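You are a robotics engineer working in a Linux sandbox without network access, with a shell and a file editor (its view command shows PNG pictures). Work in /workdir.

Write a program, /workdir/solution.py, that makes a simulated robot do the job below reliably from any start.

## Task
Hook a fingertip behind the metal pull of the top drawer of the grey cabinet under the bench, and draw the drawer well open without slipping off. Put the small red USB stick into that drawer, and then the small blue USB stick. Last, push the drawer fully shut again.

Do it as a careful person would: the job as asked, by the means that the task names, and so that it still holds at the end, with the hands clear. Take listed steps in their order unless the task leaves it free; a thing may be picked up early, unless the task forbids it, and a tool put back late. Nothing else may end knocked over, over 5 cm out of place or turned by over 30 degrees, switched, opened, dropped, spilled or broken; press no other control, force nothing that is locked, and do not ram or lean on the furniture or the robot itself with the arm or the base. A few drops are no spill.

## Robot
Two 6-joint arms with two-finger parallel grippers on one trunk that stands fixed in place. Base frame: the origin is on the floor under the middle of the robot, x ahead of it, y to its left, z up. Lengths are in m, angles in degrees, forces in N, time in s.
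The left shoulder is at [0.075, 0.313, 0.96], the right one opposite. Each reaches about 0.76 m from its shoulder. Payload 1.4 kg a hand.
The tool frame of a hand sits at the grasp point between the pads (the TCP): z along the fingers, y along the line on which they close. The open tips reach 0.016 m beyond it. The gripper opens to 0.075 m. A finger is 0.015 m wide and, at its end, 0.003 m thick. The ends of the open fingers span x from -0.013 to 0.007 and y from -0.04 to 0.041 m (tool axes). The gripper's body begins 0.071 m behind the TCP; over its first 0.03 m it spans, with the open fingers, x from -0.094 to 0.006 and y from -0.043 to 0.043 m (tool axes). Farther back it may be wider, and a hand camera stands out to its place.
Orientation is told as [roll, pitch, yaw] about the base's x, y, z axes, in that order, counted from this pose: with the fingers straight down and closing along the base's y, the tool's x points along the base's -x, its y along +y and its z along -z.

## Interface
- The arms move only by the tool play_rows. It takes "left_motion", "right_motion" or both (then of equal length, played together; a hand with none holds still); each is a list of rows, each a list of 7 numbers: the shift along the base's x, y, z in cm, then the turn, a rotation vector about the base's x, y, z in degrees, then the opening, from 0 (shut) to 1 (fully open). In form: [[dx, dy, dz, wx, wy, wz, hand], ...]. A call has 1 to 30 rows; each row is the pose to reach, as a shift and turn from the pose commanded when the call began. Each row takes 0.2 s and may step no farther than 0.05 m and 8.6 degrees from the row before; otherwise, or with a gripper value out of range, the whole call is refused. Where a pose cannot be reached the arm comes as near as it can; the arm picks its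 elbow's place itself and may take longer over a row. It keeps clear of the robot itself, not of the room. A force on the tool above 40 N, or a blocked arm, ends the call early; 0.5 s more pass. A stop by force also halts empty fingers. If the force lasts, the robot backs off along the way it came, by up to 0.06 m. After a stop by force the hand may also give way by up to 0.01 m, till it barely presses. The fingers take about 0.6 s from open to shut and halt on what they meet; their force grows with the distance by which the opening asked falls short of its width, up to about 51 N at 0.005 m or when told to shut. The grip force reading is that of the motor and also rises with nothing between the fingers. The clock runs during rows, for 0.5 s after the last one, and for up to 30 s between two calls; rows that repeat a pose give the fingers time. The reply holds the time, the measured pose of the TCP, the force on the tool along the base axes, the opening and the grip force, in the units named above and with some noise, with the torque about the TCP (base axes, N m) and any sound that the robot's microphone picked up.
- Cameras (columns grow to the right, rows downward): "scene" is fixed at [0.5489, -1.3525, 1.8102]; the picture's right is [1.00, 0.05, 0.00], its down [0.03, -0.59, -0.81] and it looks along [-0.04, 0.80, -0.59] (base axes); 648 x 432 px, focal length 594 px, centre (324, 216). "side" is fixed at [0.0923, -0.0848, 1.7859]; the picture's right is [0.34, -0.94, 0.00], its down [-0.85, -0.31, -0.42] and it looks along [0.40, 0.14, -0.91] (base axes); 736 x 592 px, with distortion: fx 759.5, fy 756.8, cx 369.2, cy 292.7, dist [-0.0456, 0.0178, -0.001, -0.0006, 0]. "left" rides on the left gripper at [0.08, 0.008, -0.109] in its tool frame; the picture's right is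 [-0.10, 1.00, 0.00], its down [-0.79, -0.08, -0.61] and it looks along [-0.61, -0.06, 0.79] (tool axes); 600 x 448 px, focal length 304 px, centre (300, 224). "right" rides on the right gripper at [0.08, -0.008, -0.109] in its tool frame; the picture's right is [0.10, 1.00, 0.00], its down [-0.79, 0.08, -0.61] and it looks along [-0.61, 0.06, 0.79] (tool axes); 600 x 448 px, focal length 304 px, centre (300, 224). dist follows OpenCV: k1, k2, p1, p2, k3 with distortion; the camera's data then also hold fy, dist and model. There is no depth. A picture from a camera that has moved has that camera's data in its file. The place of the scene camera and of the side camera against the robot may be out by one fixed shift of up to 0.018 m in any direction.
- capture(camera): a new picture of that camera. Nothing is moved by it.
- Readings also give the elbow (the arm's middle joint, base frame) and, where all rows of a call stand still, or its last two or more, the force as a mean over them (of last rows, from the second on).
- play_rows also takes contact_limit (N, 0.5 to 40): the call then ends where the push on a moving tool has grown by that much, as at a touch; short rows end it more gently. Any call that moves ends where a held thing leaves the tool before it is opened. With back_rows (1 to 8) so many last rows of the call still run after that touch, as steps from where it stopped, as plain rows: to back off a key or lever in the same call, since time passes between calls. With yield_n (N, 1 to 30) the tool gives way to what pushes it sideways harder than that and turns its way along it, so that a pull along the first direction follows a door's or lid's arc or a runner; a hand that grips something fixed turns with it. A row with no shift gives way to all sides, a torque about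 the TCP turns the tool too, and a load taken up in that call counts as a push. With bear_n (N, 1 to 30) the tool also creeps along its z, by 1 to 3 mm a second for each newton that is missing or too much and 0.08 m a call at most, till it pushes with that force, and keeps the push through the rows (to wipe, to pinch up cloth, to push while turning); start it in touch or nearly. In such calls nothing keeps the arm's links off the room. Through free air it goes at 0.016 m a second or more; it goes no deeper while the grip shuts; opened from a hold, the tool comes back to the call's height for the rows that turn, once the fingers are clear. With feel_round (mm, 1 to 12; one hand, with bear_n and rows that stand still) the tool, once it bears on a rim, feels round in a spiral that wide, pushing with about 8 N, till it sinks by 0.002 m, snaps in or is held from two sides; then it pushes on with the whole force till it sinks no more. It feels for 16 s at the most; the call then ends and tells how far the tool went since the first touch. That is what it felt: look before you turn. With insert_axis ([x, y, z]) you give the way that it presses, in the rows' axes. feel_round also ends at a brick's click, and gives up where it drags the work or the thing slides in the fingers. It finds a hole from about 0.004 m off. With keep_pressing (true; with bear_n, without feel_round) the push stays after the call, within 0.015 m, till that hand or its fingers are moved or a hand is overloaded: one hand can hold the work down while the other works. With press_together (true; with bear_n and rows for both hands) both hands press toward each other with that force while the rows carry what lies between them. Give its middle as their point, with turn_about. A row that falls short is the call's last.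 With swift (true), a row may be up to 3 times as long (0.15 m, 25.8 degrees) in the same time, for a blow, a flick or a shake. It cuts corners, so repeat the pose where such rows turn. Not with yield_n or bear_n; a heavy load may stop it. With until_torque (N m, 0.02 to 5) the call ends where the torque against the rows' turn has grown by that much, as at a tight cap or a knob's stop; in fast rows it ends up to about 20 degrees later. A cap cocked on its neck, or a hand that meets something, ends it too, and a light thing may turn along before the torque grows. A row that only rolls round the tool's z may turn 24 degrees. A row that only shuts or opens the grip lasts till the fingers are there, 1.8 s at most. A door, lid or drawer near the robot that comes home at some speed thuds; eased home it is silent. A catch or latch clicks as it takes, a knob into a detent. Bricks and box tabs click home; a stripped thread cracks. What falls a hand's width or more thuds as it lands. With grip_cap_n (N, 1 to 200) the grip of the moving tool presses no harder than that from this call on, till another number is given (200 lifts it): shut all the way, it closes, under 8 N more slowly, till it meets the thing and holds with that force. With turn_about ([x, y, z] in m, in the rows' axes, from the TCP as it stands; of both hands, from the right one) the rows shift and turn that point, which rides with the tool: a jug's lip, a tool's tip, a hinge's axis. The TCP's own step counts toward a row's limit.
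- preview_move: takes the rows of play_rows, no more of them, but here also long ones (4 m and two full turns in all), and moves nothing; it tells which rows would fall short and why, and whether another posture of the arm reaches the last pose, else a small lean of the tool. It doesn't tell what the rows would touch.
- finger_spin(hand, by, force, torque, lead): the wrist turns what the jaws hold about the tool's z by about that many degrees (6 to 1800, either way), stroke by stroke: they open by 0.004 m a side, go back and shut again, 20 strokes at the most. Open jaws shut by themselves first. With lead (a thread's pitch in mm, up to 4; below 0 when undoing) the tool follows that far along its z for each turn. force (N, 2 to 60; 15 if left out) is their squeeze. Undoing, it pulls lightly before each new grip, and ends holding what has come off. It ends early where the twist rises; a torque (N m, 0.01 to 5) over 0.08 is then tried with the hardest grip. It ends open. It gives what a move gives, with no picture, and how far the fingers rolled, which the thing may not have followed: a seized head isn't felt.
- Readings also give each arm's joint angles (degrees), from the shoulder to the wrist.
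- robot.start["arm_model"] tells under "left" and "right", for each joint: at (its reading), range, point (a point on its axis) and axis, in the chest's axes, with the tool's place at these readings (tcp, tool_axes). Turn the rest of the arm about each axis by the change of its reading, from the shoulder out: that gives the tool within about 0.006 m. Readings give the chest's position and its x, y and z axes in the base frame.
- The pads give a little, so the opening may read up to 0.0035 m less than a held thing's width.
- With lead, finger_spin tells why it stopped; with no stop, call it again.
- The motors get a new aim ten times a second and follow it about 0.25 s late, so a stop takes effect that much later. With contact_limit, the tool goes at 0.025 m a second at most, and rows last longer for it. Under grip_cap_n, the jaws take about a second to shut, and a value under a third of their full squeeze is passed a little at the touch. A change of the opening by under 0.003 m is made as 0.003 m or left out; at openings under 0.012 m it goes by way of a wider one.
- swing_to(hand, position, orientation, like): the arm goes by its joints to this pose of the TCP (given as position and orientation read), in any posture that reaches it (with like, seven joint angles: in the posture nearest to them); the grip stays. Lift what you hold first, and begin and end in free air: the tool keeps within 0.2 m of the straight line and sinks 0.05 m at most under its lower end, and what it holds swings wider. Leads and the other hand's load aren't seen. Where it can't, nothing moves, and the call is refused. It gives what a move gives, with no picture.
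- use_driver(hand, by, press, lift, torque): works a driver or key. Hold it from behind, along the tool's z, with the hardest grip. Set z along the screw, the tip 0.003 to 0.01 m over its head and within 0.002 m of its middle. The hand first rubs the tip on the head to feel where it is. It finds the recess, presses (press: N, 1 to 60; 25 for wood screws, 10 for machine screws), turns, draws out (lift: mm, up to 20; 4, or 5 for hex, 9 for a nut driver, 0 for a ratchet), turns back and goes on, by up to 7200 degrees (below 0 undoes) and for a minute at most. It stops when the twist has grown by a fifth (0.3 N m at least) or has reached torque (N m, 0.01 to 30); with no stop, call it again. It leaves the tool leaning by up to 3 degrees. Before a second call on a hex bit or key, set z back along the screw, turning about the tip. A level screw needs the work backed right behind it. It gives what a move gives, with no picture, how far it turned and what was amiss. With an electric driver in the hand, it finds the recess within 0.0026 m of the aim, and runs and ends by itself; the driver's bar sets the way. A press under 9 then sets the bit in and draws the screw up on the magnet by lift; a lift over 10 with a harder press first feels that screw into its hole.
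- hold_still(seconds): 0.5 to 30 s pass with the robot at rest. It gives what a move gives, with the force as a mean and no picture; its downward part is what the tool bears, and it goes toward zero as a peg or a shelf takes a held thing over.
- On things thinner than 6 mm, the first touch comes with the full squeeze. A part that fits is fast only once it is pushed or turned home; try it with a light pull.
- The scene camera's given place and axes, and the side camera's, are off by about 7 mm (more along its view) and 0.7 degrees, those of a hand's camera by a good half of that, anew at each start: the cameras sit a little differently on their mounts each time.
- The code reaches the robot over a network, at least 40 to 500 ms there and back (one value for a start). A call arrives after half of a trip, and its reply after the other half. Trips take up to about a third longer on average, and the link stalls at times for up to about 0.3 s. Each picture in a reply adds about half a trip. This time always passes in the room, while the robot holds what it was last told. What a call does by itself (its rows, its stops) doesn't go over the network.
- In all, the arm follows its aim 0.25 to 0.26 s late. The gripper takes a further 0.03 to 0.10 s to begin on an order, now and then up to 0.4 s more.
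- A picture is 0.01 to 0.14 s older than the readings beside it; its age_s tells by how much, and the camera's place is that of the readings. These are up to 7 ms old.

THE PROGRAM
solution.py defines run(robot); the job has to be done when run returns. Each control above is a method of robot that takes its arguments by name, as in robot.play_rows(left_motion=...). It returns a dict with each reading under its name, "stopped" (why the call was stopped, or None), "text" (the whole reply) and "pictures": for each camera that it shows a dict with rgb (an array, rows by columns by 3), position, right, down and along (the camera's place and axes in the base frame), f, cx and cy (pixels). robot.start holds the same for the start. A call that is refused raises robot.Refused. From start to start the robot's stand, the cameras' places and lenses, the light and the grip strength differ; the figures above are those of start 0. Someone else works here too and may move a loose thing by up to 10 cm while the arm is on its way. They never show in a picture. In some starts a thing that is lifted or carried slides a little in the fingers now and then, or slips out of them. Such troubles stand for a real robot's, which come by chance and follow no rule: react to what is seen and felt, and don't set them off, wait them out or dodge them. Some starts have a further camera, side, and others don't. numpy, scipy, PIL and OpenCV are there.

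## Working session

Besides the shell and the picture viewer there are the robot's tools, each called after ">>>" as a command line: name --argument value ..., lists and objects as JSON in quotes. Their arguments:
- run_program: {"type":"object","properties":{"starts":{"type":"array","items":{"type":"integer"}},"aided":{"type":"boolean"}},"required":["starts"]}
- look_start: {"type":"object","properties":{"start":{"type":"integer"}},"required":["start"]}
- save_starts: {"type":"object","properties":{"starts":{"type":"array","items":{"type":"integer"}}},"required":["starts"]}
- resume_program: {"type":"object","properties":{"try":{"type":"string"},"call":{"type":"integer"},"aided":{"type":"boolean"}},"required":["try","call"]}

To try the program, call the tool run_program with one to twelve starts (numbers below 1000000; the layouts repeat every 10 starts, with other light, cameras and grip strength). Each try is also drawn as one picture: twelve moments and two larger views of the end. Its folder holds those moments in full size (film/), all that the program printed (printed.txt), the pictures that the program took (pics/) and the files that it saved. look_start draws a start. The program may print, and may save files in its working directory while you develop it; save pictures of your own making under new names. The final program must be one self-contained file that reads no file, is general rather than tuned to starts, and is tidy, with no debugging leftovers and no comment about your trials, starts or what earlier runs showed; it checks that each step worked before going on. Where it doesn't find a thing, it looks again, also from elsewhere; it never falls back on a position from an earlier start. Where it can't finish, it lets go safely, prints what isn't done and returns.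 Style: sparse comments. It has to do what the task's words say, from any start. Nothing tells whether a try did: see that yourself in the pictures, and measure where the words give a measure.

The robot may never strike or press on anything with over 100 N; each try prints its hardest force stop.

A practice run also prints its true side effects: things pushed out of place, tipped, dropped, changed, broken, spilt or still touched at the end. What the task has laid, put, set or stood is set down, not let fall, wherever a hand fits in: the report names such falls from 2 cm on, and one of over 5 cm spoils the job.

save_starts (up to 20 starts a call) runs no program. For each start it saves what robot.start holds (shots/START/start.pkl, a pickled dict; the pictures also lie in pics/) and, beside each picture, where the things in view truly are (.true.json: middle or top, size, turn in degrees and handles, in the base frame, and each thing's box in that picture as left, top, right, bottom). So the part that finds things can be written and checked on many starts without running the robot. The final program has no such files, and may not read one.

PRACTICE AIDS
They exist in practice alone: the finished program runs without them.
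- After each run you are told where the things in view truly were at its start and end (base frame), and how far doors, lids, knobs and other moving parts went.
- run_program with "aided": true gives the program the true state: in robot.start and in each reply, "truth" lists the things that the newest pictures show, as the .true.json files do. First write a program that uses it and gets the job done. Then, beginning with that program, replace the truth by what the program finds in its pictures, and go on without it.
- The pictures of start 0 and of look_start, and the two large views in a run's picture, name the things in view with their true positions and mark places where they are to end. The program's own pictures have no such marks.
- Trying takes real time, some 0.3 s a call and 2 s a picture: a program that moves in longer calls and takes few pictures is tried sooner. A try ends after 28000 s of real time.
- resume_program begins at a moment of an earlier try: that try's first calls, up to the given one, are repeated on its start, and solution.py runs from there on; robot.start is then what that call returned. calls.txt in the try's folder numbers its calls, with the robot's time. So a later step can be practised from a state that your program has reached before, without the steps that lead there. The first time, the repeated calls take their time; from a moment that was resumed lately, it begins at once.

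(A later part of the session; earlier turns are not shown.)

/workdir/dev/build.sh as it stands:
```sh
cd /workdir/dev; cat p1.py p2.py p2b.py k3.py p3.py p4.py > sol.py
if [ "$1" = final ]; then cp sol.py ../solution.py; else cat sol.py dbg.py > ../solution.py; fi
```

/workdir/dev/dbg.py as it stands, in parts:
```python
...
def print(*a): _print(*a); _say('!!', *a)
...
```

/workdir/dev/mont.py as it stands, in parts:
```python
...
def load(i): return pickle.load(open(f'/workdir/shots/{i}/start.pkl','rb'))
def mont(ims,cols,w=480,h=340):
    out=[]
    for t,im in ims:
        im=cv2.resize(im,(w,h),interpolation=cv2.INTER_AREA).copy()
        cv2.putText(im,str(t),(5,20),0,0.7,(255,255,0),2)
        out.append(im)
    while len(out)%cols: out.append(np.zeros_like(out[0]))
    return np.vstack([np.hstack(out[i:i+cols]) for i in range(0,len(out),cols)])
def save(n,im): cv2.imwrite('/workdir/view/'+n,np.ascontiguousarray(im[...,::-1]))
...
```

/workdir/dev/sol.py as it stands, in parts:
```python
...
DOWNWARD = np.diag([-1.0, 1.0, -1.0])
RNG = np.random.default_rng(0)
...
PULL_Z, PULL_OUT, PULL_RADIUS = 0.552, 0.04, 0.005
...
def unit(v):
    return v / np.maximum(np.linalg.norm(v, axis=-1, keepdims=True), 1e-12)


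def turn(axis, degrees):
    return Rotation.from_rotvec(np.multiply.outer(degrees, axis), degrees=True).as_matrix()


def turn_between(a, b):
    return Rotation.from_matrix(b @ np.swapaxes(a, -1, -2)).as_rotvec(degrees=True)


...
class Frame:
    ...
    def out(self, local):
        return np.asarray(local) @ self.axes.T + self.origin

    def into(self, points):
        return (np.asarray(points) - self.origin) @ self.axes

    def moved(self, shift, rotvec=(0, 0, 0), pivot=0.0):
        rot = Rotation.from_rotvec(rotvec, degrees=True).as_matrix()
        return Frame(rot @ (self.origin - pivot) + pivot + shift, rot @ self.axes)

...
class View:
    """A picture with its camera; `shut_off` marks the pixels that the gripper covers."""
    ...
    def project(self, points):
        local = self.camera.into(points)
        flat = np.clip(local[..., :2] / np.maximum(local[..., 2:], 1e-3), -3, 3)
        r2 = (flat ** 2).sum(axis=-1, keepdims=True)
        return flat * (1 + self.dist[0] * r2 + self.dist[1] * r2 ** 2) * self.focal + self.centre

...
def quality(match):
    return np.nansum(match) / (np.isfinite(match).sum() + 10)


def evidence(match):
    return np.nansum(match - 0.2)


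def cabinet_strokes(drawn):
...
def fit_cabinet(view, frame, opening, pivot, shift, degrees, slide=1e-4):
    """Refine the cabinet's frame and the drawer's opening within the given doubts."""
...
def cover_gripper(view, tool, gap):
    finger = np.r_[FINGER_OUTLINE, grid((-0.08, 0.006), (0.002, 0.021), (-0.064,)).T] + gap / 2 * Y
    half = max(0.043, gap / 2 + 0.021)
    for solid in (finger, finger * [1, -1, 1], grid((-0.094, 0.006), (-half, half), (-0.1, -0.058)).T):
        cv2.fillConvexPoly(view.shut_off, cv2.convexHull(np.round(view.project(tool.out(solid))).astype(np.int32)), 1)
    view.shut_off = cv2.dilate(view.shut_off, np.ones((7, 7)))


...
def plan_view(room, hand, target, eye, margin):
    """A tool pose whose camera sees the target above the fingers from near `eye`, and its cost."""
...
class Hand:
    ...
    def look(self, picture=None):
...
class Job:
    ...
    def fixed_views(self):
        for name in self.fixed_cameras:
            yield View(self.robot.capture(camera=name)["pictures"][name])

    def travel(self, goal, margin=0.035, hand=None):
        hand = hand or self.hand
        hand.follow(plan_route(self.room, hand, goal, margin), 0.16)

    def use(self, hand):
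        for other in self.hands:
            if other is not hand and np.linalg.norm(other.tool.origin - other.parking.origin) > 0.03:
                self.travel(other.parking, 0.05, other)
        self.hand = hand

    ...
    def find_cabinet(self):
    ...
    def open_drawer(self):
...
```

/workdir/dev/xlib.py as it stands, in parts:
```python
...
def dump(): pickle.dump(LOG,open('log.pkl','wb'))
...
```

View /workdir/runs/012_start2/film.png

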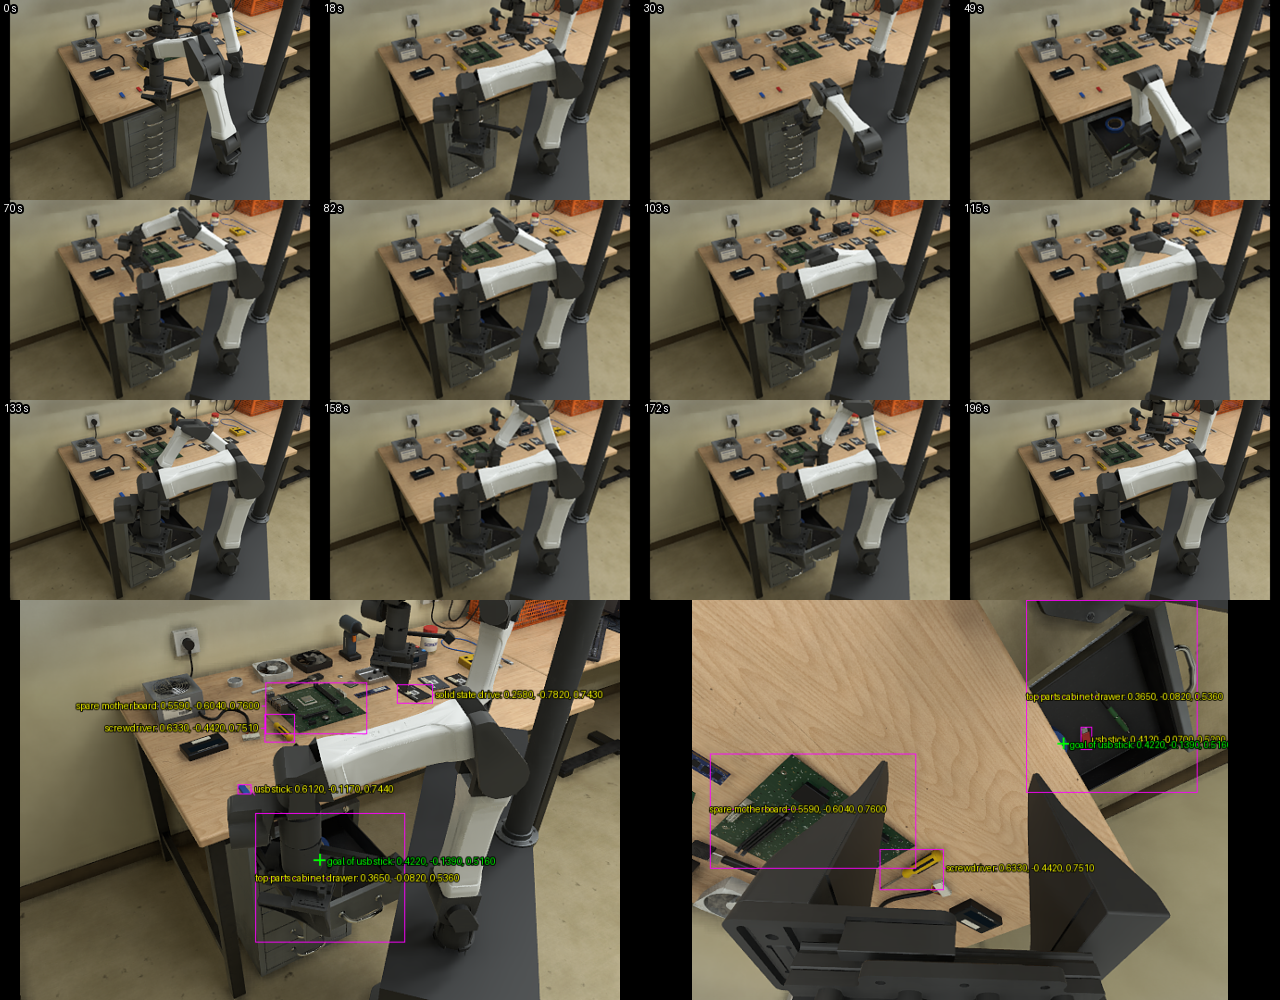

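```bash
cd /workdir/dev && cat mont.py && cat > lv.py <<'EOF'
from sol import *
import pickle, sys
from mont import save, mont
np.set_printoptions(precision=3, suppress=True, linewidth=200)
def getlog(r): return pickle.load(open(f'/workdir/runs/{r}/log.pkl','rb'))
def true_cab(truth):
    d=[x for x in truth if x['name']=='top parts cabinet drawer'][0]
    u=unit(np.array(d['axis'],float)); h=np.array(d['handles'][0]); op=d['now']
    ax=turn(Z,np.degrees(np.arctan2(u[1],u[0])))
    return Frame(h-(0.04+op)*u-h[2]*Z,ax),op
def tool_of(e,side):
    r=e['read']; return Frame(r[side+'_position'],Rotation.from_euler('xyz',r[side+'_orientation'],degrees=True).as_matrix()@DOWNWARD)
def view_of(e):
    v=View(e['pic']); side=e['cam']
    if side in('left','right'):
        t=tool_of(e,side)
        if e['mount'][side]: v.camera=v.camera.moved(t.axes@np.median(e['mount'][side],axis=0))
        cover_gripper(v,t,e['read'][side+'_finger_gap'])
    return v
def overlay(v,frame,op,s=2,match=None,gain=1.0):
    im=cv2.resize(np.clip(255*(v.rgb/255)**(1/gain),0,255).astype(np.uint8),None,fx=s,fy=s)
    m=cabinet_strokes(op>0.025); P=v.project(frame.out(m[:,:3]+op*m[:,8:]*X))
    for k,p in enumerate(P):
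        if match is not None and not np.isfinite(match[k]): continue
        c=(255,255,0) if match is None else ((0,255,0) if match[k]>0.3 else (255,0,0))
        cv2.circle(im,tuple(np.round((p+.5)*s-.5).astype(int).tolist()),1,c,-1)
    return im
EOF
python3 - <<'EOF'
import sys; sys.path.insert(0,'/workdir/dev')
from lv import *
L=getlog('012_start2'); ims=[]
print(L[4]['truth'][0:3])
for k in (4,13,14,18):
    e=L[k]; v=view_of(e); f,op=true_cab(e['truth']); t=tool_of(e,e['cam'])
    g,o,m=fit_cabinet(v,f,op,t.origin,0.005,2.5,0.005)
    print(k,g.out([.04,0,PULL_Z]),Rotation.from_matrix(g.axes).as_euler('xyz',degrees=True),o,quality(m),evidence(m))
    ims.append((str(k),overlay(v,g,o,2,m,1.6)))
save('a.png',mont(ims,2,900,672))
EOF
```

```text
import pickle,cv2,numpy as np,sys
def load(i): return pickle.load(open(f'/workdir/shots/{i}/start.pkl','rb'))
def mont(ims,cols,w=480,h=340):
    out=[]
    for t,im in ims:
        im=cv2.resize(im,(w,h),interpolation=cv2.INTER_AREA).copy()
        cv2.putText(im,str(t),(5,20),0,0.7,(255,255,0),2)
        out.append(im)
    while len(out)%cols: out.append(np.zeros_like(out[0]))
    return np.vstack([np.hstack(out[i:i+cols]) for i in range(0,len(out),cols)])
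def save(n,im): cv2.imwrite('/workdir/view/'+n,np.ascontiguousarray(im[...,::-1]))
if __name__=='__main__':
    for cam in ['scene','side']:
        save(cam+'_m.png',mont([(i,load(i)['pictures'][cam]['rgb']) for i in range(1,13)],4))
    for i in range(20):
        d=load(i); print(i,d['left_position'],d['right_position'],d['left_orientation'],d['right_orientation'],d['chest position'],{c:(p['rgb'].shape[:2],p['f'],'dist' in p) for c,p in d['pictures'].items()}, d['pictures']['scene']['position'],d['pictures']['side']['position'])
[{'name': 'top parts cabinet drawer', 'centre': [0.365, -0.082, 0.536], 'handles': [[0.238, 0.045, 0.552]], 'moves': 'slides', 'axis': [-0.71, 0.71, 0.0], 'now': 0.2838, 'shut_open': [0.0, 0.375]}, {'name': 'usb stick', 'centre': [0.541, -0.188, 0.744], 'size': [0.018, 0.009, 0.053], 'yaw': -135.0, 'tilt': 90, 'foot_top_z': [0.74, 0.749]}, {'name': 'top parts cabinet drawer inside', 'top': [0.422, -0.139, 0.516], 'size': [0.28, 0.402], 'yaw': -135.0}]
4 [ 0.437 -0.173  0.56 ] [ -0.434   2.09  133.595] 0.2846932202488486 0.5443489121487614 88.4315769493391
13 [ 0.44  -0.174  0.551] [  1.471   3.28  133.536] 0.28726737349732456 0.45501612410967 95.84593367235857
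14 [ 0.441 -0.172  0.548] [  1.708   2.995 133.047] 0.27251877468033003 0.4209088578360762 77.32992052210196
18 [ 0.439 -0.168  0.548] [  1.732   2.765 133.106] 0.2727154890269237 0.43699560571278884 67.88477838815531
```

View /workdir/view/a.png

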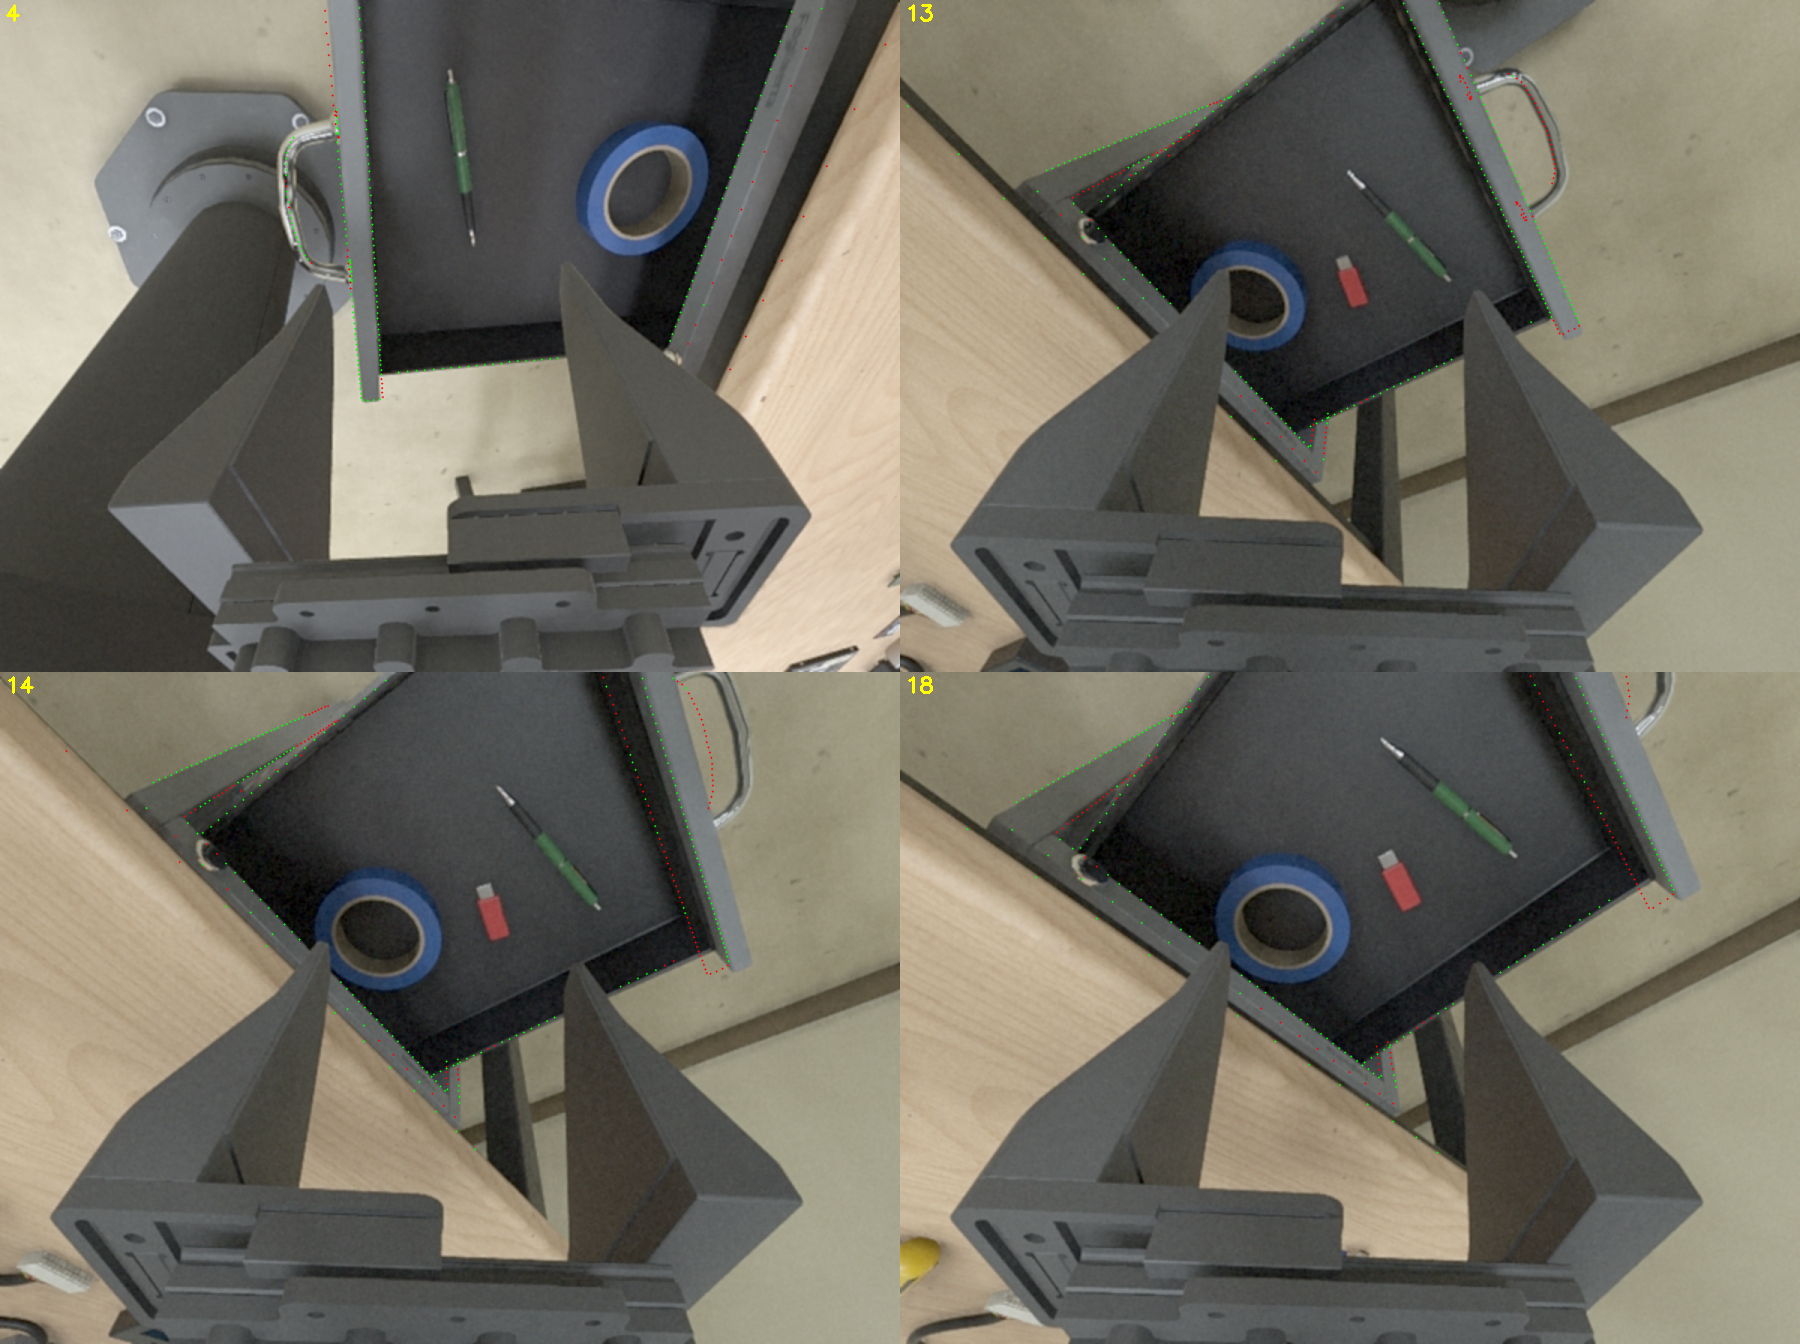

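```bash
cd /workdir/dev && cat > cal.py <<'EOF'

def run(robot):
    job = Job(robot)
    job.find_cabinet()
    def tour(n, lo, hi, tlo, thi):
        for hand in job.hands:
            job.use(hand)
            for k in range(n):
                eye, target = RNG.uniform(lo, hi), RNG.uniform(tlo, thi)
                cost, pose = plan_view(job.room, hand, *job.room.cabinet.out([target, eye]), 0.06)
                if not np.isfinite(cost): continue
                try: job.travel(pose, 0.06)
                except Trouble as t: print(t); continue
                hand.look()
    tour(6, (0.2, -0.2, 0.72), (0.35, 0.2, 0.95), (0, -0.05, 0.45), (0.04, 0.05, 0.58))
    job.open_drawer()
    tour(9, (0.15, -0.22, 0.8), (0.38, 0.22, 1.0), (0.1, -0.05, 0.52), (0.22, 0.05, 0.56))
    job.use(None)
    list(job.fixed_views())
EOF
sh build.sh; cat sol.py cal.py dbg.py > ../solution.py
```

```text
(no output)
```

>>> run_program --starts '[0,1,2,3,5]' --aided true

```text
start 0: the program ran to its end; ended at 165 s after 85 calls; force stops 0; side effects: none; picture: runs/013_start0/film.png
truly, at the start (base frame, m): top parts cabinet drawer middle [0.743, 0.177, 0.536], slid to 0.0 (shut 0.0, open 0.375); usb stick middle [0.647, 0.152, 0.744], turned -45.0 degrees; usb stick middle [0.577, 0.223, 0.744], turned -45.0 degrees
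truly, at the end (base frame, m): top parts cabinet drawer middle [0.53, -0.036, 0.536], slid to 0.3007 (shut 0.0, open 0.375); usb stick middle [0.647, 0.152, 0.744], turned -45.0 degrees; top parts cabinet drawer inside top [0.587, 0.021, 0.516], turned -45.0 degrees; usb stick middle [0.577, 0.223, 0.744], turned -45.0 degrees
truly, parts that move: top parts cabinet drawer slides from 0 (shut) to 375 (open) mm: 0 at the start, 0 to 300.7 on the way, 300.7 at the end; second parts cabinet drawer slides from 0 (shut) to 375 (open) mm: 0 at the start, 0 to 0 on the way, 0 at the end; third parts cabinet drawer slides from 0 (shut) to 375 (open) mm: 0 at the start, 0 to 0 on the way, 0 at the end; fourth parts cabinet drawer slides from 0 (shut) to 375 (open) mm: 0 at the start, 0 to 0 on the way, 0 at the end; fifth parts cabinet drawer slides from 0 (shut) to 375 (open) mm: 0 at the start, 0 to 0 on the way, 0 at the end

start 1: the program ran to its end; ended at 146 s after 85 calls; force stops 0; side effects: none; picture: runs/013_start1/film.png
truly, at the start (base frame, m): top parts cabinet drawer middle [0.707, 0.212, 0.536], slid to 0.0 (shut 0.0, open 0.375); usb stick middle [0.612, 0.188, 0.744], turned -45.0 degrees; usb stick middle [0.541, 0.258, 0.744], turned -45.0 degrees
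truly, at the end (base frame, m): top parts cabinet drawer middle [0.492, -0.003, 0.536], slid to 0.3047 (shut 0.0, open 0.375); usb stick middle [0.612, 0.188, 0.744], turned -45.0 degrees; top parts cabinet drawer inside top [0.549, 0.054, 0.516], turned -45.0 degrees; usb stick middle [0.541, 0.258, 0.744], turned -45.0 degrees
truly, parts that move: top parts cabinet drawer slides from 0 (shut) to 375 (open) mm: 0 at the start, 0 to 304.7 on the way, 304.7 at the end; second parts cabinet drawer slides from 0 (shut) to 375 (open) mm: 0 at the start, 0 to 0 on the way, 0 at the end; third parts cabinet drawer slides from 0 (shut) to 375 (open) mm: 0 at the start, 0 to 0 on the way, 0 at the end; fourth parts cabinet drawer slides from 0 (shut) to 375 (open) mm: 0 at the start, 0 to 0 on the way, 0 at the end; fifth parts cabinet drawer slides from 0 (shut) to 375 (open) mm: 0 at the start, 0 to 0 on the way, 0 at the end

start 2: the program ran to its end; ended at 161 s after 86 calls; force stops 0; side effects: none; picture: runs/013_start2/film.png
truly, at the start (base frame, m): top parts cabinet drawer middle [0.566, -0.283, 0.536], slid to 0.0 (shut 0.0, open 0.375); usb stick middle [0.541, -0.188, 0.744], turned -135.0 degrees; usb stick middle [0.612, -0.117, 0.744], turned -135.0 degrees; coin cell middle [0.503, -0.532, 0.752], turned -135.0 degrees; screwdriver middle [0.633, -0.442, 0.751], turned -133.0 degrees; wide supply plug middle [0.694, -0.375, 0.745], turned -150.0 degrees; spare motherboard middle [0.559, -0.604, 0.76], turned -135.0 degrees; processor middle [0.59, -0.626, 0.753], turned -135.0 degrees
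truly, at the end (base frame, m): top parts cabinet drawer middle [0.364, -0.081, 0.536], slid to 0.2856 (shut 0.0, open 0.375); usb stick middle [0.541, -0.188, 0.744], turned -135.0 degrees; top parts cabinet drawer inside top [0.421, -0.138, 0.516], turned -135.0 degrees; usb stick middle [0.612, -0.117, 0.744], turned -135.0 degrees; coin cell middle [0.503, -0.532, 0.752], turned -135.0 degrees; screwdriver middle [0.633, -0.442, 0.751], turned -133.0 degrees; spare motherboard middle [0.559, -0.604, 0.76], turned -135.0 degrees; solid state drive middle [0.258, -0.782, 0.743], turned -130.0 degrees
truly, parts that move: top parts cabinet drawer slides from 0 (shut) to 375 (open) mm: 0 at the start, 0 to 285.6 on the way, 285.6 at the end; second parts cabinet drawer slides from 0 (shut) to 375 (open) mm: 0 at the start, 0 to 0 on the way, 0 at the end; third parts cabinet drawer slides from 0 (shut) to 375 (open) mm: 0 at the start, 0 to 0 on the way, 0 at the end; fourth parts cabinet drawer slides from 0 (shut) to 375 (open) mm: 0 at the start, 0 to 0 on the way, 0 at the end; fifth parts cabinet drawer slides from 0 (shut) to 375 (open) mm: 0 at the start, 0 to 0 on the way, 0 at the end

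start 3: the program ran to its end; ended at 166 s after 91 calls; force stops 0; side effects: none; picture: runs/013_start3/film.png
truly, at the start (base frame, m): top parts cabinet drawer middle [0.743, 0.177, 0.536], slid to 0.0 (shut 0.0, open 0.375); usb stick middle [0.647, 0.152, 0.744], turned -45.0 degrees; usb stick middle [0.577, 0.223, 0.744], turned -45.0 degrees
truly, at the end (base frame, m): top parts cabinet drawer middle [0.527, -0.039, 0.536], slid to 0.3058 (shut 0.0, open 0.375); usb stick middle [0.647, 0.152, 0.744], turned -45.0 degrees; top parts cabinet drawer inside top [0.583, 0.018, 0.516], turned -45.0 degrees; usb stick middle [0.577, 0.223, 0.744], turned -45.0 degrees
truly, parts that move: top parts cabinet drawer slides from 0 (shut) to 375 (open) mm: 0 at the start, 0 to 305.8 on the way, 305.8 at the end; second parts cabinet drawer slides from 0 (shut) to 375 (open) mm: 0 at the start, 0 to 0 on the way, 0 at the end; third parts cabinet drawer slides from 0 (shut) to 375 (open) mm: 0 at the start, 0 to 0 on the way, 0 at the end; fourth parts cabinet drawer slides from 0 (shut) to 375 (open) mm: 0 at the start, 0 to 0 on the way, 0 at the end; fifth parts cabinet drawer slides from 0 (shut) to 375 (open) mm: 0 at the start, 0 to 0 on the way, 0 at the end
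Looking again: neither hand can follow the drawer's pull
Looking again: neither hand can follow the drawer's pull

start 5: the program ran to its end; ended at 170 s after 85 calls; force stops 0; side effects: none; picture: runs/013_start5/film.png
truly, at the start (base frame, m): top parts cabinet drawer middle [0.566, -0.283, 0.536], slid to 0.0 (shut 0.0, open 0.375); usb stick middle [0.541, -0.188, 0.744], turned -135.0 degrees; usb stick middle [0.612, -0.117, 0.744], turned -135.0 degrees; screwdriver middle [0.633, -0.442, 0.751], turned -133.0 degrees; coin cell middle [0.503, -0.532, 0.752], turned -135.0 degrees; wide supply plug middle [0.694, -0.375, 0.745], turned -150.0 degrees; spare motherboard middle [0.559, -0.604, 0.76], turned -135.0 degrees; supply tester middle [0.799, -0.276, 0.751], turned -131.0 degrees
truly, at the end (base frame, m): top parts cabinet drawer middle [0.367, -0.084, 0.536], slid to 0.2812 (shut 0.0, open 0.375); usb stick middle [0.541, -0.188, 0.744], turned -135.0 degrees; top parts cabinet drawer inside top [0.424, -0.141, 0.516], turned -135.0 degrees; usb stick middle [0.612, -0.117, 0.744], turned -135.0 degrees; coin cell middle [0.503, -0.532, 0.752], turned -135.0 degrees; screwdriver middle [0.633, -0.442, 0.751], turned -133.0 degrees; spare motherboard middle [0.559, -0.604, 0.76], turned -135.0 degrees; solid state drive middle [0.258, -0.782, 0.743], turned -130.0 degrees
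truly, parts that move: top parts cabinet drawer slides from 0 (shut) to 375 (open) mm: 0 at the start, 0 to 281.2 on the way, 281.2 at the end; second parts cabinet drawer slides from 0 (shut) to 375 (open) mm: 0 at the start, 0 to 0 on the way, 0 at the end; third parts cabinet drawer slides from 0 (shut) to 375 (open) mm: 0 at the start, 0 to 0 on the way, 0 at the end; fourth parts cabinet drawer slides from 0 (shut) to 375 (open) mm: 0 at the start, 0 to 0 on the way, 0 at the end; fifth parts cabinet drawer slides from 0 (shut) to 375 (open) mm: 0 at the start, 0 to 0 on the way, 0 at the end
```

```bash
cd /workdir/dev && head -30 ../runs/013_start3/trace.txt | cut -c1-160; cat > c1.py <<'EOF'
from lv import *
out={}
for r in ['013_start%d'%s for s in (0,1,2,3,5)]:
    L=getlog(r)
    for k,e in enumerate(L):
        if e['cam'] not in('left','right'): continue
        try: f,op=true_cab(e['truth'])
        except IndexError: continue
        v=view_of(e); t=tool_of(e,e['cam'])
        fits=[fit_cabinet(v,f.moved(RNG.normal(size=3)*0.004,RNG.normal(size=3)*1.5,t.origin),op,t.origin,0.007,2.5) for _ in range(8)]
        g,o,m=max(fits,key=lambda x:evidence(x[2]))
        out[r,k]=(g.origin,g.axes,quality(m),evidence(m))
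        # true tool in base
        T=Frame(f.out(g.into(t.origin)),f.axes@g.axes.T@t.axes)
        print(r[-1],k,e['cam'][0],'op%.2f q%.2f e%3.0f'%(op,quality(m),evidence(m)),'dp',((T.origin-t.origin)*1e3).round(0),'rot(tool)',(t.axes.T@turn_between(t.axes,T.axes)).round(1),np.round(e['read'][e['cam']+'_joint angles'])[[0,1,3,4,5,6]])
pickle.dump(out,open('c1.pkl','wb'))
EOF
time python3 c1.py > c1.txt; grep -E '^(0|1) ' c1.txt
```

```text
   __init__ None [0.0s]
   mount_error [-2.3  1.3  2.4] q0.37 [0.0s]
   mount_error [-0.1 -2.1 -2.5] q0.63 [0.0s]
   fit_cabinet [0.623 0.053 0.548] [  -0.     0.  -133.8] op-0.0000 q0.41 e85 [0.1s]
   fit_cabinet [0.624 0.058 0.532] [  -0.1   -0.1 -135.8] op-0.0000 q0.41 e85 [0.1s]
   fit_cabinet [0.624 0.038 0.596] [  -0.3    0.4 -122.2] op0.0000 q0.26 e24 [0.1s]
   fit_cabinet [0.632 0.024 0.563] [   0.     0.8 -135.4] op0.0000 q0.55 e169 [0.1s]
   fit_cabinet [0.636 0.031 0.557] [  -0.1    0.4 -135.1] op0.0000 q0.49 e142 [0.1s]
   fit_cabinet [0.631 0.024 0.563] [   0.1    0.8 -135.6] op0.0000 q0.55 e169 [0.1s]
!! Looking again: neither hand can follow the drawer's pull
   play 1 l t5.9 n9 p[251.7 403.9 979.1] lag[ 1.6  3.8 -0.9][ 0.3  0.1 -0. ] F[1.5, 2.2, 1.7] g0.075 e95 [0.0s]
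   play 2 r t9.2 n14 p[ 248.7 -400.4  980.5] lag[-1.4 -0.5  0.5][-0.4  0.3 -0.2] F[1.7, 0.5, 1.1] g0.075 e95 [0.0s]
3 PIC 0 side ['find_cabinet', 'search_views', 'fixed_views'] [0.0, [0.647, 0.152, 0.744], [0.577, 0.223, 0.744]]
4 PIC 1 scene ['find_cabinet', 'search_views', 'fixed_views'] [0.0, [0.647, 0.152, 0.744], [0.577, 0.223, 0.744]]
   fit_cabinet [0.623 0.054 0.545] [  -0.     0.1 -134.1] op-0.0000 q0.41 e85 [0.1s]
   fit_cabinet [0.624 0.058 0.534] [  -0.    -0.1 -135.8] op0.0000 q0.40 e83 [0.1s]
   fit_cabinet [0.623 0.054 0.544] [  -0.     0.1 -134.1] op-0.0000 q0.42 e83 [0.1s]
   fit_cabinet [0.628 0.019 0.568] [   0.1    1.  -135.8] op0.0000 q0.49 e141 [0.1s]
   fit_cabinet [0.634 0.027 0.561] [  -0.3    0.6 -135.1] op0.0000 q0.42 e109 [0.1s]
   fit_cabinet [0.634 0.027 0.561] [  -0.3    0.6 -134.9] op0.0000 q0.42 e110 [0.1s]
!! Looking again: neither hand can follow the drawer's pull
   play 5 l t15.4 n11 p[256.4 188.6 975.2] lag[-1.2  2.5  0. ][-0.   0.4  0.2] F[-2.8, 2.1, -1.6] g0.075 e92 [0.0s]
6 PIC 2 left ['find_cabinet', 'search_views', 'look'] [0.0, [0.647, 0.152, 0.744], [0.577, 0.223, 0.744]]
   mount_error [-2.4  1.2  3. ] q0.70 [0.0s]
   fit_cabinet [0.617 0.043 0.528] [  -0.1    1.  -137.7] op-0.0000 q0.36 e73 [0.1s]
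   fit_cabinet [0.611 0.044 0.539] [   0.1    1.1 -137.3] op-0.0000 q0.36 e72 [0.1s]
   fit_cabinet [0.584 0.118 0.528] [  -0.9   -0.2 -152.7] op0.0000 q0.17 e-10 [0.1s]
   plan_slide left n18/18 [[-45.0, 25.0, 90.0], [-41.0, 15.0, 90.0], [-35.0, 10.0, 90.0], [-36.0, 10.0, 90.0], [-40.0, 5.0, 90.0]] [0.2s]
   plan_view left 2.7 eye[ 0.253 -0.095  0.958] [0.0s]
   plan_view right 1.4 eye[0.352 0.031 0.963] [0.0s]
0 0 l op0.00 q0.41 e 94 dp [ 5.  6. -0.] rot(tool) [-2.9 -2.4  0.1] [ 39.  55.  59.  56. 103.  62.]
0 1 l op0.00 q0.39 e 94 dp [0. 2. 0.] rot(tool) [-2.4 -3.3  0.3] [33. 54. 60. 58. 96. 73.]
0 2 l op0.00 q0.37 e 82 dp [-1.  2.  1.] rot(tool) [-1.6 -3.7  0.3] [29. 58. 59. 49. 93. 87.]
0 3 l op0.00 q0.55 e132 dp [ 6.  8. -1.] rot(tool) [-1.6 -3.2  0.4] [ 42.  62.  70.  39. 115.  85.]
0 4 l op0.00 q0.48 e127 dp [ 2.  5. -5.] rot(tool) [-1.1 -3.7  0.7] [ 36.  60.  72.  39. 103.  95.]
0 5 l op0.00 q0.38 e 79 dp [ 2.  4. -3.] rot(tool) [-1.3 -3.6  0.1] [32. 64. 56. 44. 91. 95.]
0 6 l op0.00 q0.48 e122 dp [ 4.  6. -4.] rot(tool) [-1.2 -3.7  0.1] [ 36.  60.  59.  63. 106.  90.]
0 7 r op0.00 q0.43 e 92 dp [-0. -1. -2.] rot(tool) [ 1.6  0.2 -1.6] [22. 55. 80. 23. 74. 18.]
0 8 r op0.00 q0.36 e 67 dp [-2. -3.  5.] rot(tool) [ 1.1 -0.8 -2.1] [32. 55. 65. 41. 85. 52.]
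0 9 r op0.00 q0.37 e 81 dp [ 1. -3.  2.] rot(tool) [ 1.5 -0.4 -2. ] [32. 55. 71. 38. 83. 48.]
0 10 r op0.00 q0.37 e 77 dp [-1. -3.  8.] rot(tool) [ 1.1 -0.6 -2.8] [22. 62. 60. 49. 74. 63.]
0 11 r op0.00 q0.40 e 89 dp [-4.  1. -1.] rot(tool) [ 1.4  0.4 -1.3] [19. 65. 59. 42. 74. -0.]
0 12 r op0.00 q0.37 e 81 dp [ 4. -4. -1.] rot(tool) [ 0.9  1.3 -2.6] [ 25.  50.  66.  50.  77. -22.]
0 13 r op0.00 q0.42 e 93 dp [ 1. -5. -2.] rot(tool) [ 1.4  0.4 -2.2] [34. 64. 65. 30. 87. 15.]
0 14 l op0.00 q0.52 e 47 dp [ 2.  7. -6.] rot(tool) [-1.2  1.8  1.1] [ 37.  81.  75. -26. 101. -24.]
0 15 l op0.00 q0.40 e 38 dp [ 1.  6. -4.] rot(tool) [-1.2  2.1  0.6] [ 32.  92.  64. -26.  98. -27.]
0 16 l op0.30 q0.43 e 85 dp [8. 9. 0.] rot(tool) [-2.6  0.4 -0.6] [35. 59. 58. 54. 82. 34.]
0 17 l op0.30 q0.40 e 74 dp [1. 2. 1.] rot(tool) [-4.4 -0.6 -0.2] [32. 59. 62. 51. 86. 20.]
0 18 l op0.30 q0.57 e 67 dp [ 6. 11. -2.] rot(tool) [-1.5 -1.6  0.1] [30. 55. 54. 61. 81. 88.]
0 19 l op0.30 q0.50 e 57 dp [-7. -7.  3.] rot(tool) [-1.2 -4.4  0.4] [ 41.  62.  70.  27. 100. 102.]
0 20 l op0.30 q0.41 e 46 dp [-5. -8. 10.] rot(tool) [-3.6 -0.  -1.3] [ 32.  53.  59.  59.  91. 100.]
0 21 l op0.30 q0.45 e 74 dp [10.  9. -3.] rot(tool) [-2.1 -2.1 -1.1] [ 26.  49.  62.  59.  72. 101.]
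0 22 l op0.30 q0.54 e102 dp [10. 12.  1.] rot(tool) [-2.5 -0.5 -0.8] [29. 50. 65. 61. 81. 59.]
0 23 l op0.30 q0.35 e 50 dp [-6.  4. -3.] rot(tool) [-0.6 -1.4  0.5] [ 32.  58.  62.  57.  77. 101.]
0 24 l op0.30 q0.40 e 78 dp [11. 12.  2.] rot(tool) [-2.2 -1.4 -0.3] [44. 51. 67. 55. 94. 69.]
0 25 l op0.30 q0.46 e 67 dp [-1. -5. -5.] rot(tool) [-2.  -1.6 -0.3] [35. 56. 64. 46. 84. 94.]
0 26 r op0.30 q0.45 e 58 dp [11. -2.  7.] rot(tool) [-0.3  2.6 -2.5] [ 26.  52.  75.  40.  89. -29.]
0 27 r op0.30 q0.48 e 80 dp [5. 4. 6.] rot(tool) [ 2.8  1.1 -1.9] [28. 50. 63. 57. 84. 25.]
0 28 r op0.30 q0.39 e 82 dp [14. -9.  1.] rot(tool) [ 0.9  0.4 -2.1] [42. 33. 82. 59. 96. 46.]
0 29 r op0.30 q0.47 e 73 dp [7. 7. 7.] rot(tool) [ 2.1 -2.1 -1.4] [ 7. 55. 74. 46. 62. 88.]
0 30 r op0.30 q0.40 e 67 dp [-2. -0.  8.] rot(tool) [-0.9  1.2 -3.2] [-6. 72. 76. 27. 41. 95.]
0 31 r op0.30 q0.49 e 67 dp [3. 3. 5.] rot(tool) [ 1.4 -1.6 -1. ] [ 5. 72. 64. 44. 50. 74.]
0 32 r op0.30 q0.48 e 59 dp [10. 10.  3.] rot(tool) [ 3.9 -2.2 -1.1] [21. 68. 56. 56. 72. 83.]
0 33 r op0.30 q0.40 e 51 dp [13.  6.  7.] rot(tool) [ 2.8 -1.8 -0.6] [ 6. 64. 61. 58. 67. 91.]
0 34 r op0.30 q0.47 e 87 dp [8. 9. 6.] rot(tool) [ 1.9 -2.1 -1.1] [-0. 62. 58. 62. 55. 81.]
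1 0 l op0.00 q0.39 e 93 dp [-1. 14.  1.] rot(tool) [-4.5  2.7  1.9] [ 33.  47.  68.  57. 101.  83.]
1 1 l op0.00 q0.41 e 99 dp [-3. 11.  1.] rot(tool) [-4.   3.4  1.8] [32. 43. 79. 50. 96. 72.]
1 2 l op0.00 q0.39 e 87 dp [ 2. 13. -6.] rot(tool) [-5.1  1.7  0.9] [34. 54. 64. 52. 99. 94.]
1 3 l op0.00 q0.54 e140 dp [  2.  18. -10.] rot(tool) [-4.6  3.1  3. ] [ 41.  55.  88.  29. 115.  84.]
1 4 l op0.00 q0.48 e124 dp [  0.  17. -10.] rot(tool) [-4.8  2.6  2.9] [ 39.  63.  64.  44. 108.  88.]
1 5 l op0.00 q0.41 e 89 dp [ 1. 13. -9.] rot(tool) [-5.   2.1  1.2] [34. 54. 70. 43. 95. 91.]
1 6 l op0.00 q0.46 e122 dp [ 1. 16. -5.] rot(tool) [-4.5  2.8  2.3] [ 35.  49.  78.  54. 106.  89.]
1 7 r op0.00 q0.46 e 97 dp [-2.  4.  7.] rot(tool) [-0.6 -2.8  1.4] [27. 52. 86. 18. 76. 23.]
1 8 r op0.00 q0.35 e 61 dp [-4.  4. 12.] rot(tool) [-2.7 -2.7  1.6] [36. 52. 70. 38. 86. 57.]
1 9 r op0.00 q0.38 e 80 dp [-3. -2. 11.] rot(tool) [-2.5 -2.6  0.4] [36. 52. 76. 35. 84. 52.]
1 10 r op0.00 q0.36 e 71 dp [-5. 11.  4.] rot(tool) [-3.3 -2.4  2.4] [27. 57. 69. 44. 75. 68.]
1 11 r op0.00 q0.45 e111 dp [-4.  6.  4.] rot(tool) [-0.2 -3.2  1.1] [21. 65. 63. 38. 72. 14.]
1 12 r op0.00 q0.39 e 90 dp [0. 3. 2.] rot(tool) [ 0.7 -2.8  0.5] [25. 55. 62. 50. 75. -6.]
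1 13 r op0.00 q0.45 e101 dp [-3.  6.  5.] rot(tool) [-0.5 -3.2  2. ] [39. 62. 69. 29. 89. 20.]
1 14 l op0.00 q0.51 e 55 dp [  6.  19. -18.] rot(tool) [4.4 3.3 3.5] [ 37.  77.  81. -18. 105. -21.]
1 15 l op0.00 q0.33 e 24 dp [  8.  18. -17.] rot(tool) [5.6 1.9 5.1] [ 34.  82.  76. -18. 104. -24.]
1 16 l op0.30 q0.42 e 86 dp [-19.  -8.  -5.] rot(tool) [-4.5  1.9  1.2] [37. 50. 78. 46. 87. 43.]
1 17 l op0.30 q0.42 e 79 dp [-3.  8. -6.] rot(tool) [-0.7  4.5  0.7] [32. 50. 82. 40. 87. 19.]
1 18 l op0.30 q0.48 e 54 dp [-2. 17.  8.] rot(tool) [-4.   4.3  1.4] [30. 60. 53. 65. 84. 88.]
1 19 l op0.30 q0.56 e 45 dp [ 8. 19. -1.] rot(tool) [-5.7  3.6  0.3] [36. 65. 64. 42. 88. 94.]
1 20 l op0.30 q0.48 e 65 dp [ 7. 18. -2.] rot(tool) [-5.8  3.3  0.6] [ 31.  56.  47.  71.  86. 100.]
1 21 l op0.30 q0.39 e 54 dp [-4.  3. -1.] rot(tool) [-3.8  0.6 -0.2] [ 25.  52.  64.  67.  72. 102.]
1 22 l op0.30 q0.47 e 86 dp [ 8. 17.  4.] rot(tool) [-2.   6.2 -0.1] [28. 41. 83. 53. 81. 58.]
1 23 l op0.30 q0.42 e 74 dp [12. 19.  4.] rot(tool) [-4.4  4.1 -0.7] [30. 54. 59. 67. 73. 90.]
1 24 l op0.30 q0.40 e 79 dp [ 9. 23.  0.] rot(tool) [-2.4  5.7  1.5] [46. 48. 72. 59. 97. 61.]
1 25 l op0.30 q0.42 e 54 dp [-2.  2.  1.] rot(tool) [-5.7  2.9 -0.3] [28. 58. 65. 47. 75. 97.]
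1 26 r op0.30 q0.43 e 58 dp [ 6.  3. 15.] rot(tool) [ 0.3 -0.1  1.5] [ 29.  51.  82.  39.  80. -33.]
1 27 r op0.30 q0.49 e 81 dp [ 2. 11.  9.] rot(tool) [ 0.2 -2.2  1.9] [33. 45. 71. 53. 85. 30.]
1 28 r op0.30 q0.39 e 84 dp [9. 0. 3.] rot(tool) [-2.7 -1.8  2.3] [48. 33. 84. 59. 97. 52.]
1 29 r op0.30 q0.45 e 68 dp [6. 4. 8.] rot(tool) [-1.3 -1.8  1. ] [ 9. 59. 68. 54. 61. 84.]
1 30 r op0.30 q0.43 e 73 dp [-3. -1.  3.] rot(tool) [-2.2 -0.5  0.1] [ 0. 69. 67. 48. 47. 88.]
1 31 r op0.30 q0.49 e 69 dp [ 2. -0.  8.] rot(tool) [-1.3 -1.6  0.9] [ 9. 66. 80. 32. 50. 79.]
1 32 r op0.30 q0.45 e 53 dp [-2. 13. 15.] rot(tool) [-0.6 -3.6  2.7] [22. 60. 80. 38. 70. 77.]
1 33 r op0.30 q0.41 e 54 dp [-11.  -9. -17.] rot(tool) [-5.5 -0.4 -1.1] [ 6. 68. 57. 62. 63. 96.]
1 34 r op0.30 q0.48 e 90 dp [5. 4. 9.] rot(tool) [-1.5 -1.9  0.8] [ 3. 53. 76. 51. 55. 85.]
real	1m31.290s
user	2m56.451s
sys	0m3.793s
```

```bash
cd /workdir/dev && python3 - <<'EOF'
from lv import *
C=pickle.load(open('c1.pkl','rb'))
ims=[]
for r,k in (('013_start0',16),('013_start0',28),('013_start2',20),('013_start5',30)):
    e=getlog(r)[k]; v=view_of(e); f,op=true_cab(e['truth']); g=Frame(*C[r,k][:2])
    ims.append((r[-1]+' '+str(k),overlay(v,g,op,2,None,1.8)[:640]))
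save('a.png',mont(ims,2,1000,533))
EOF
```

```text
(no output)
```

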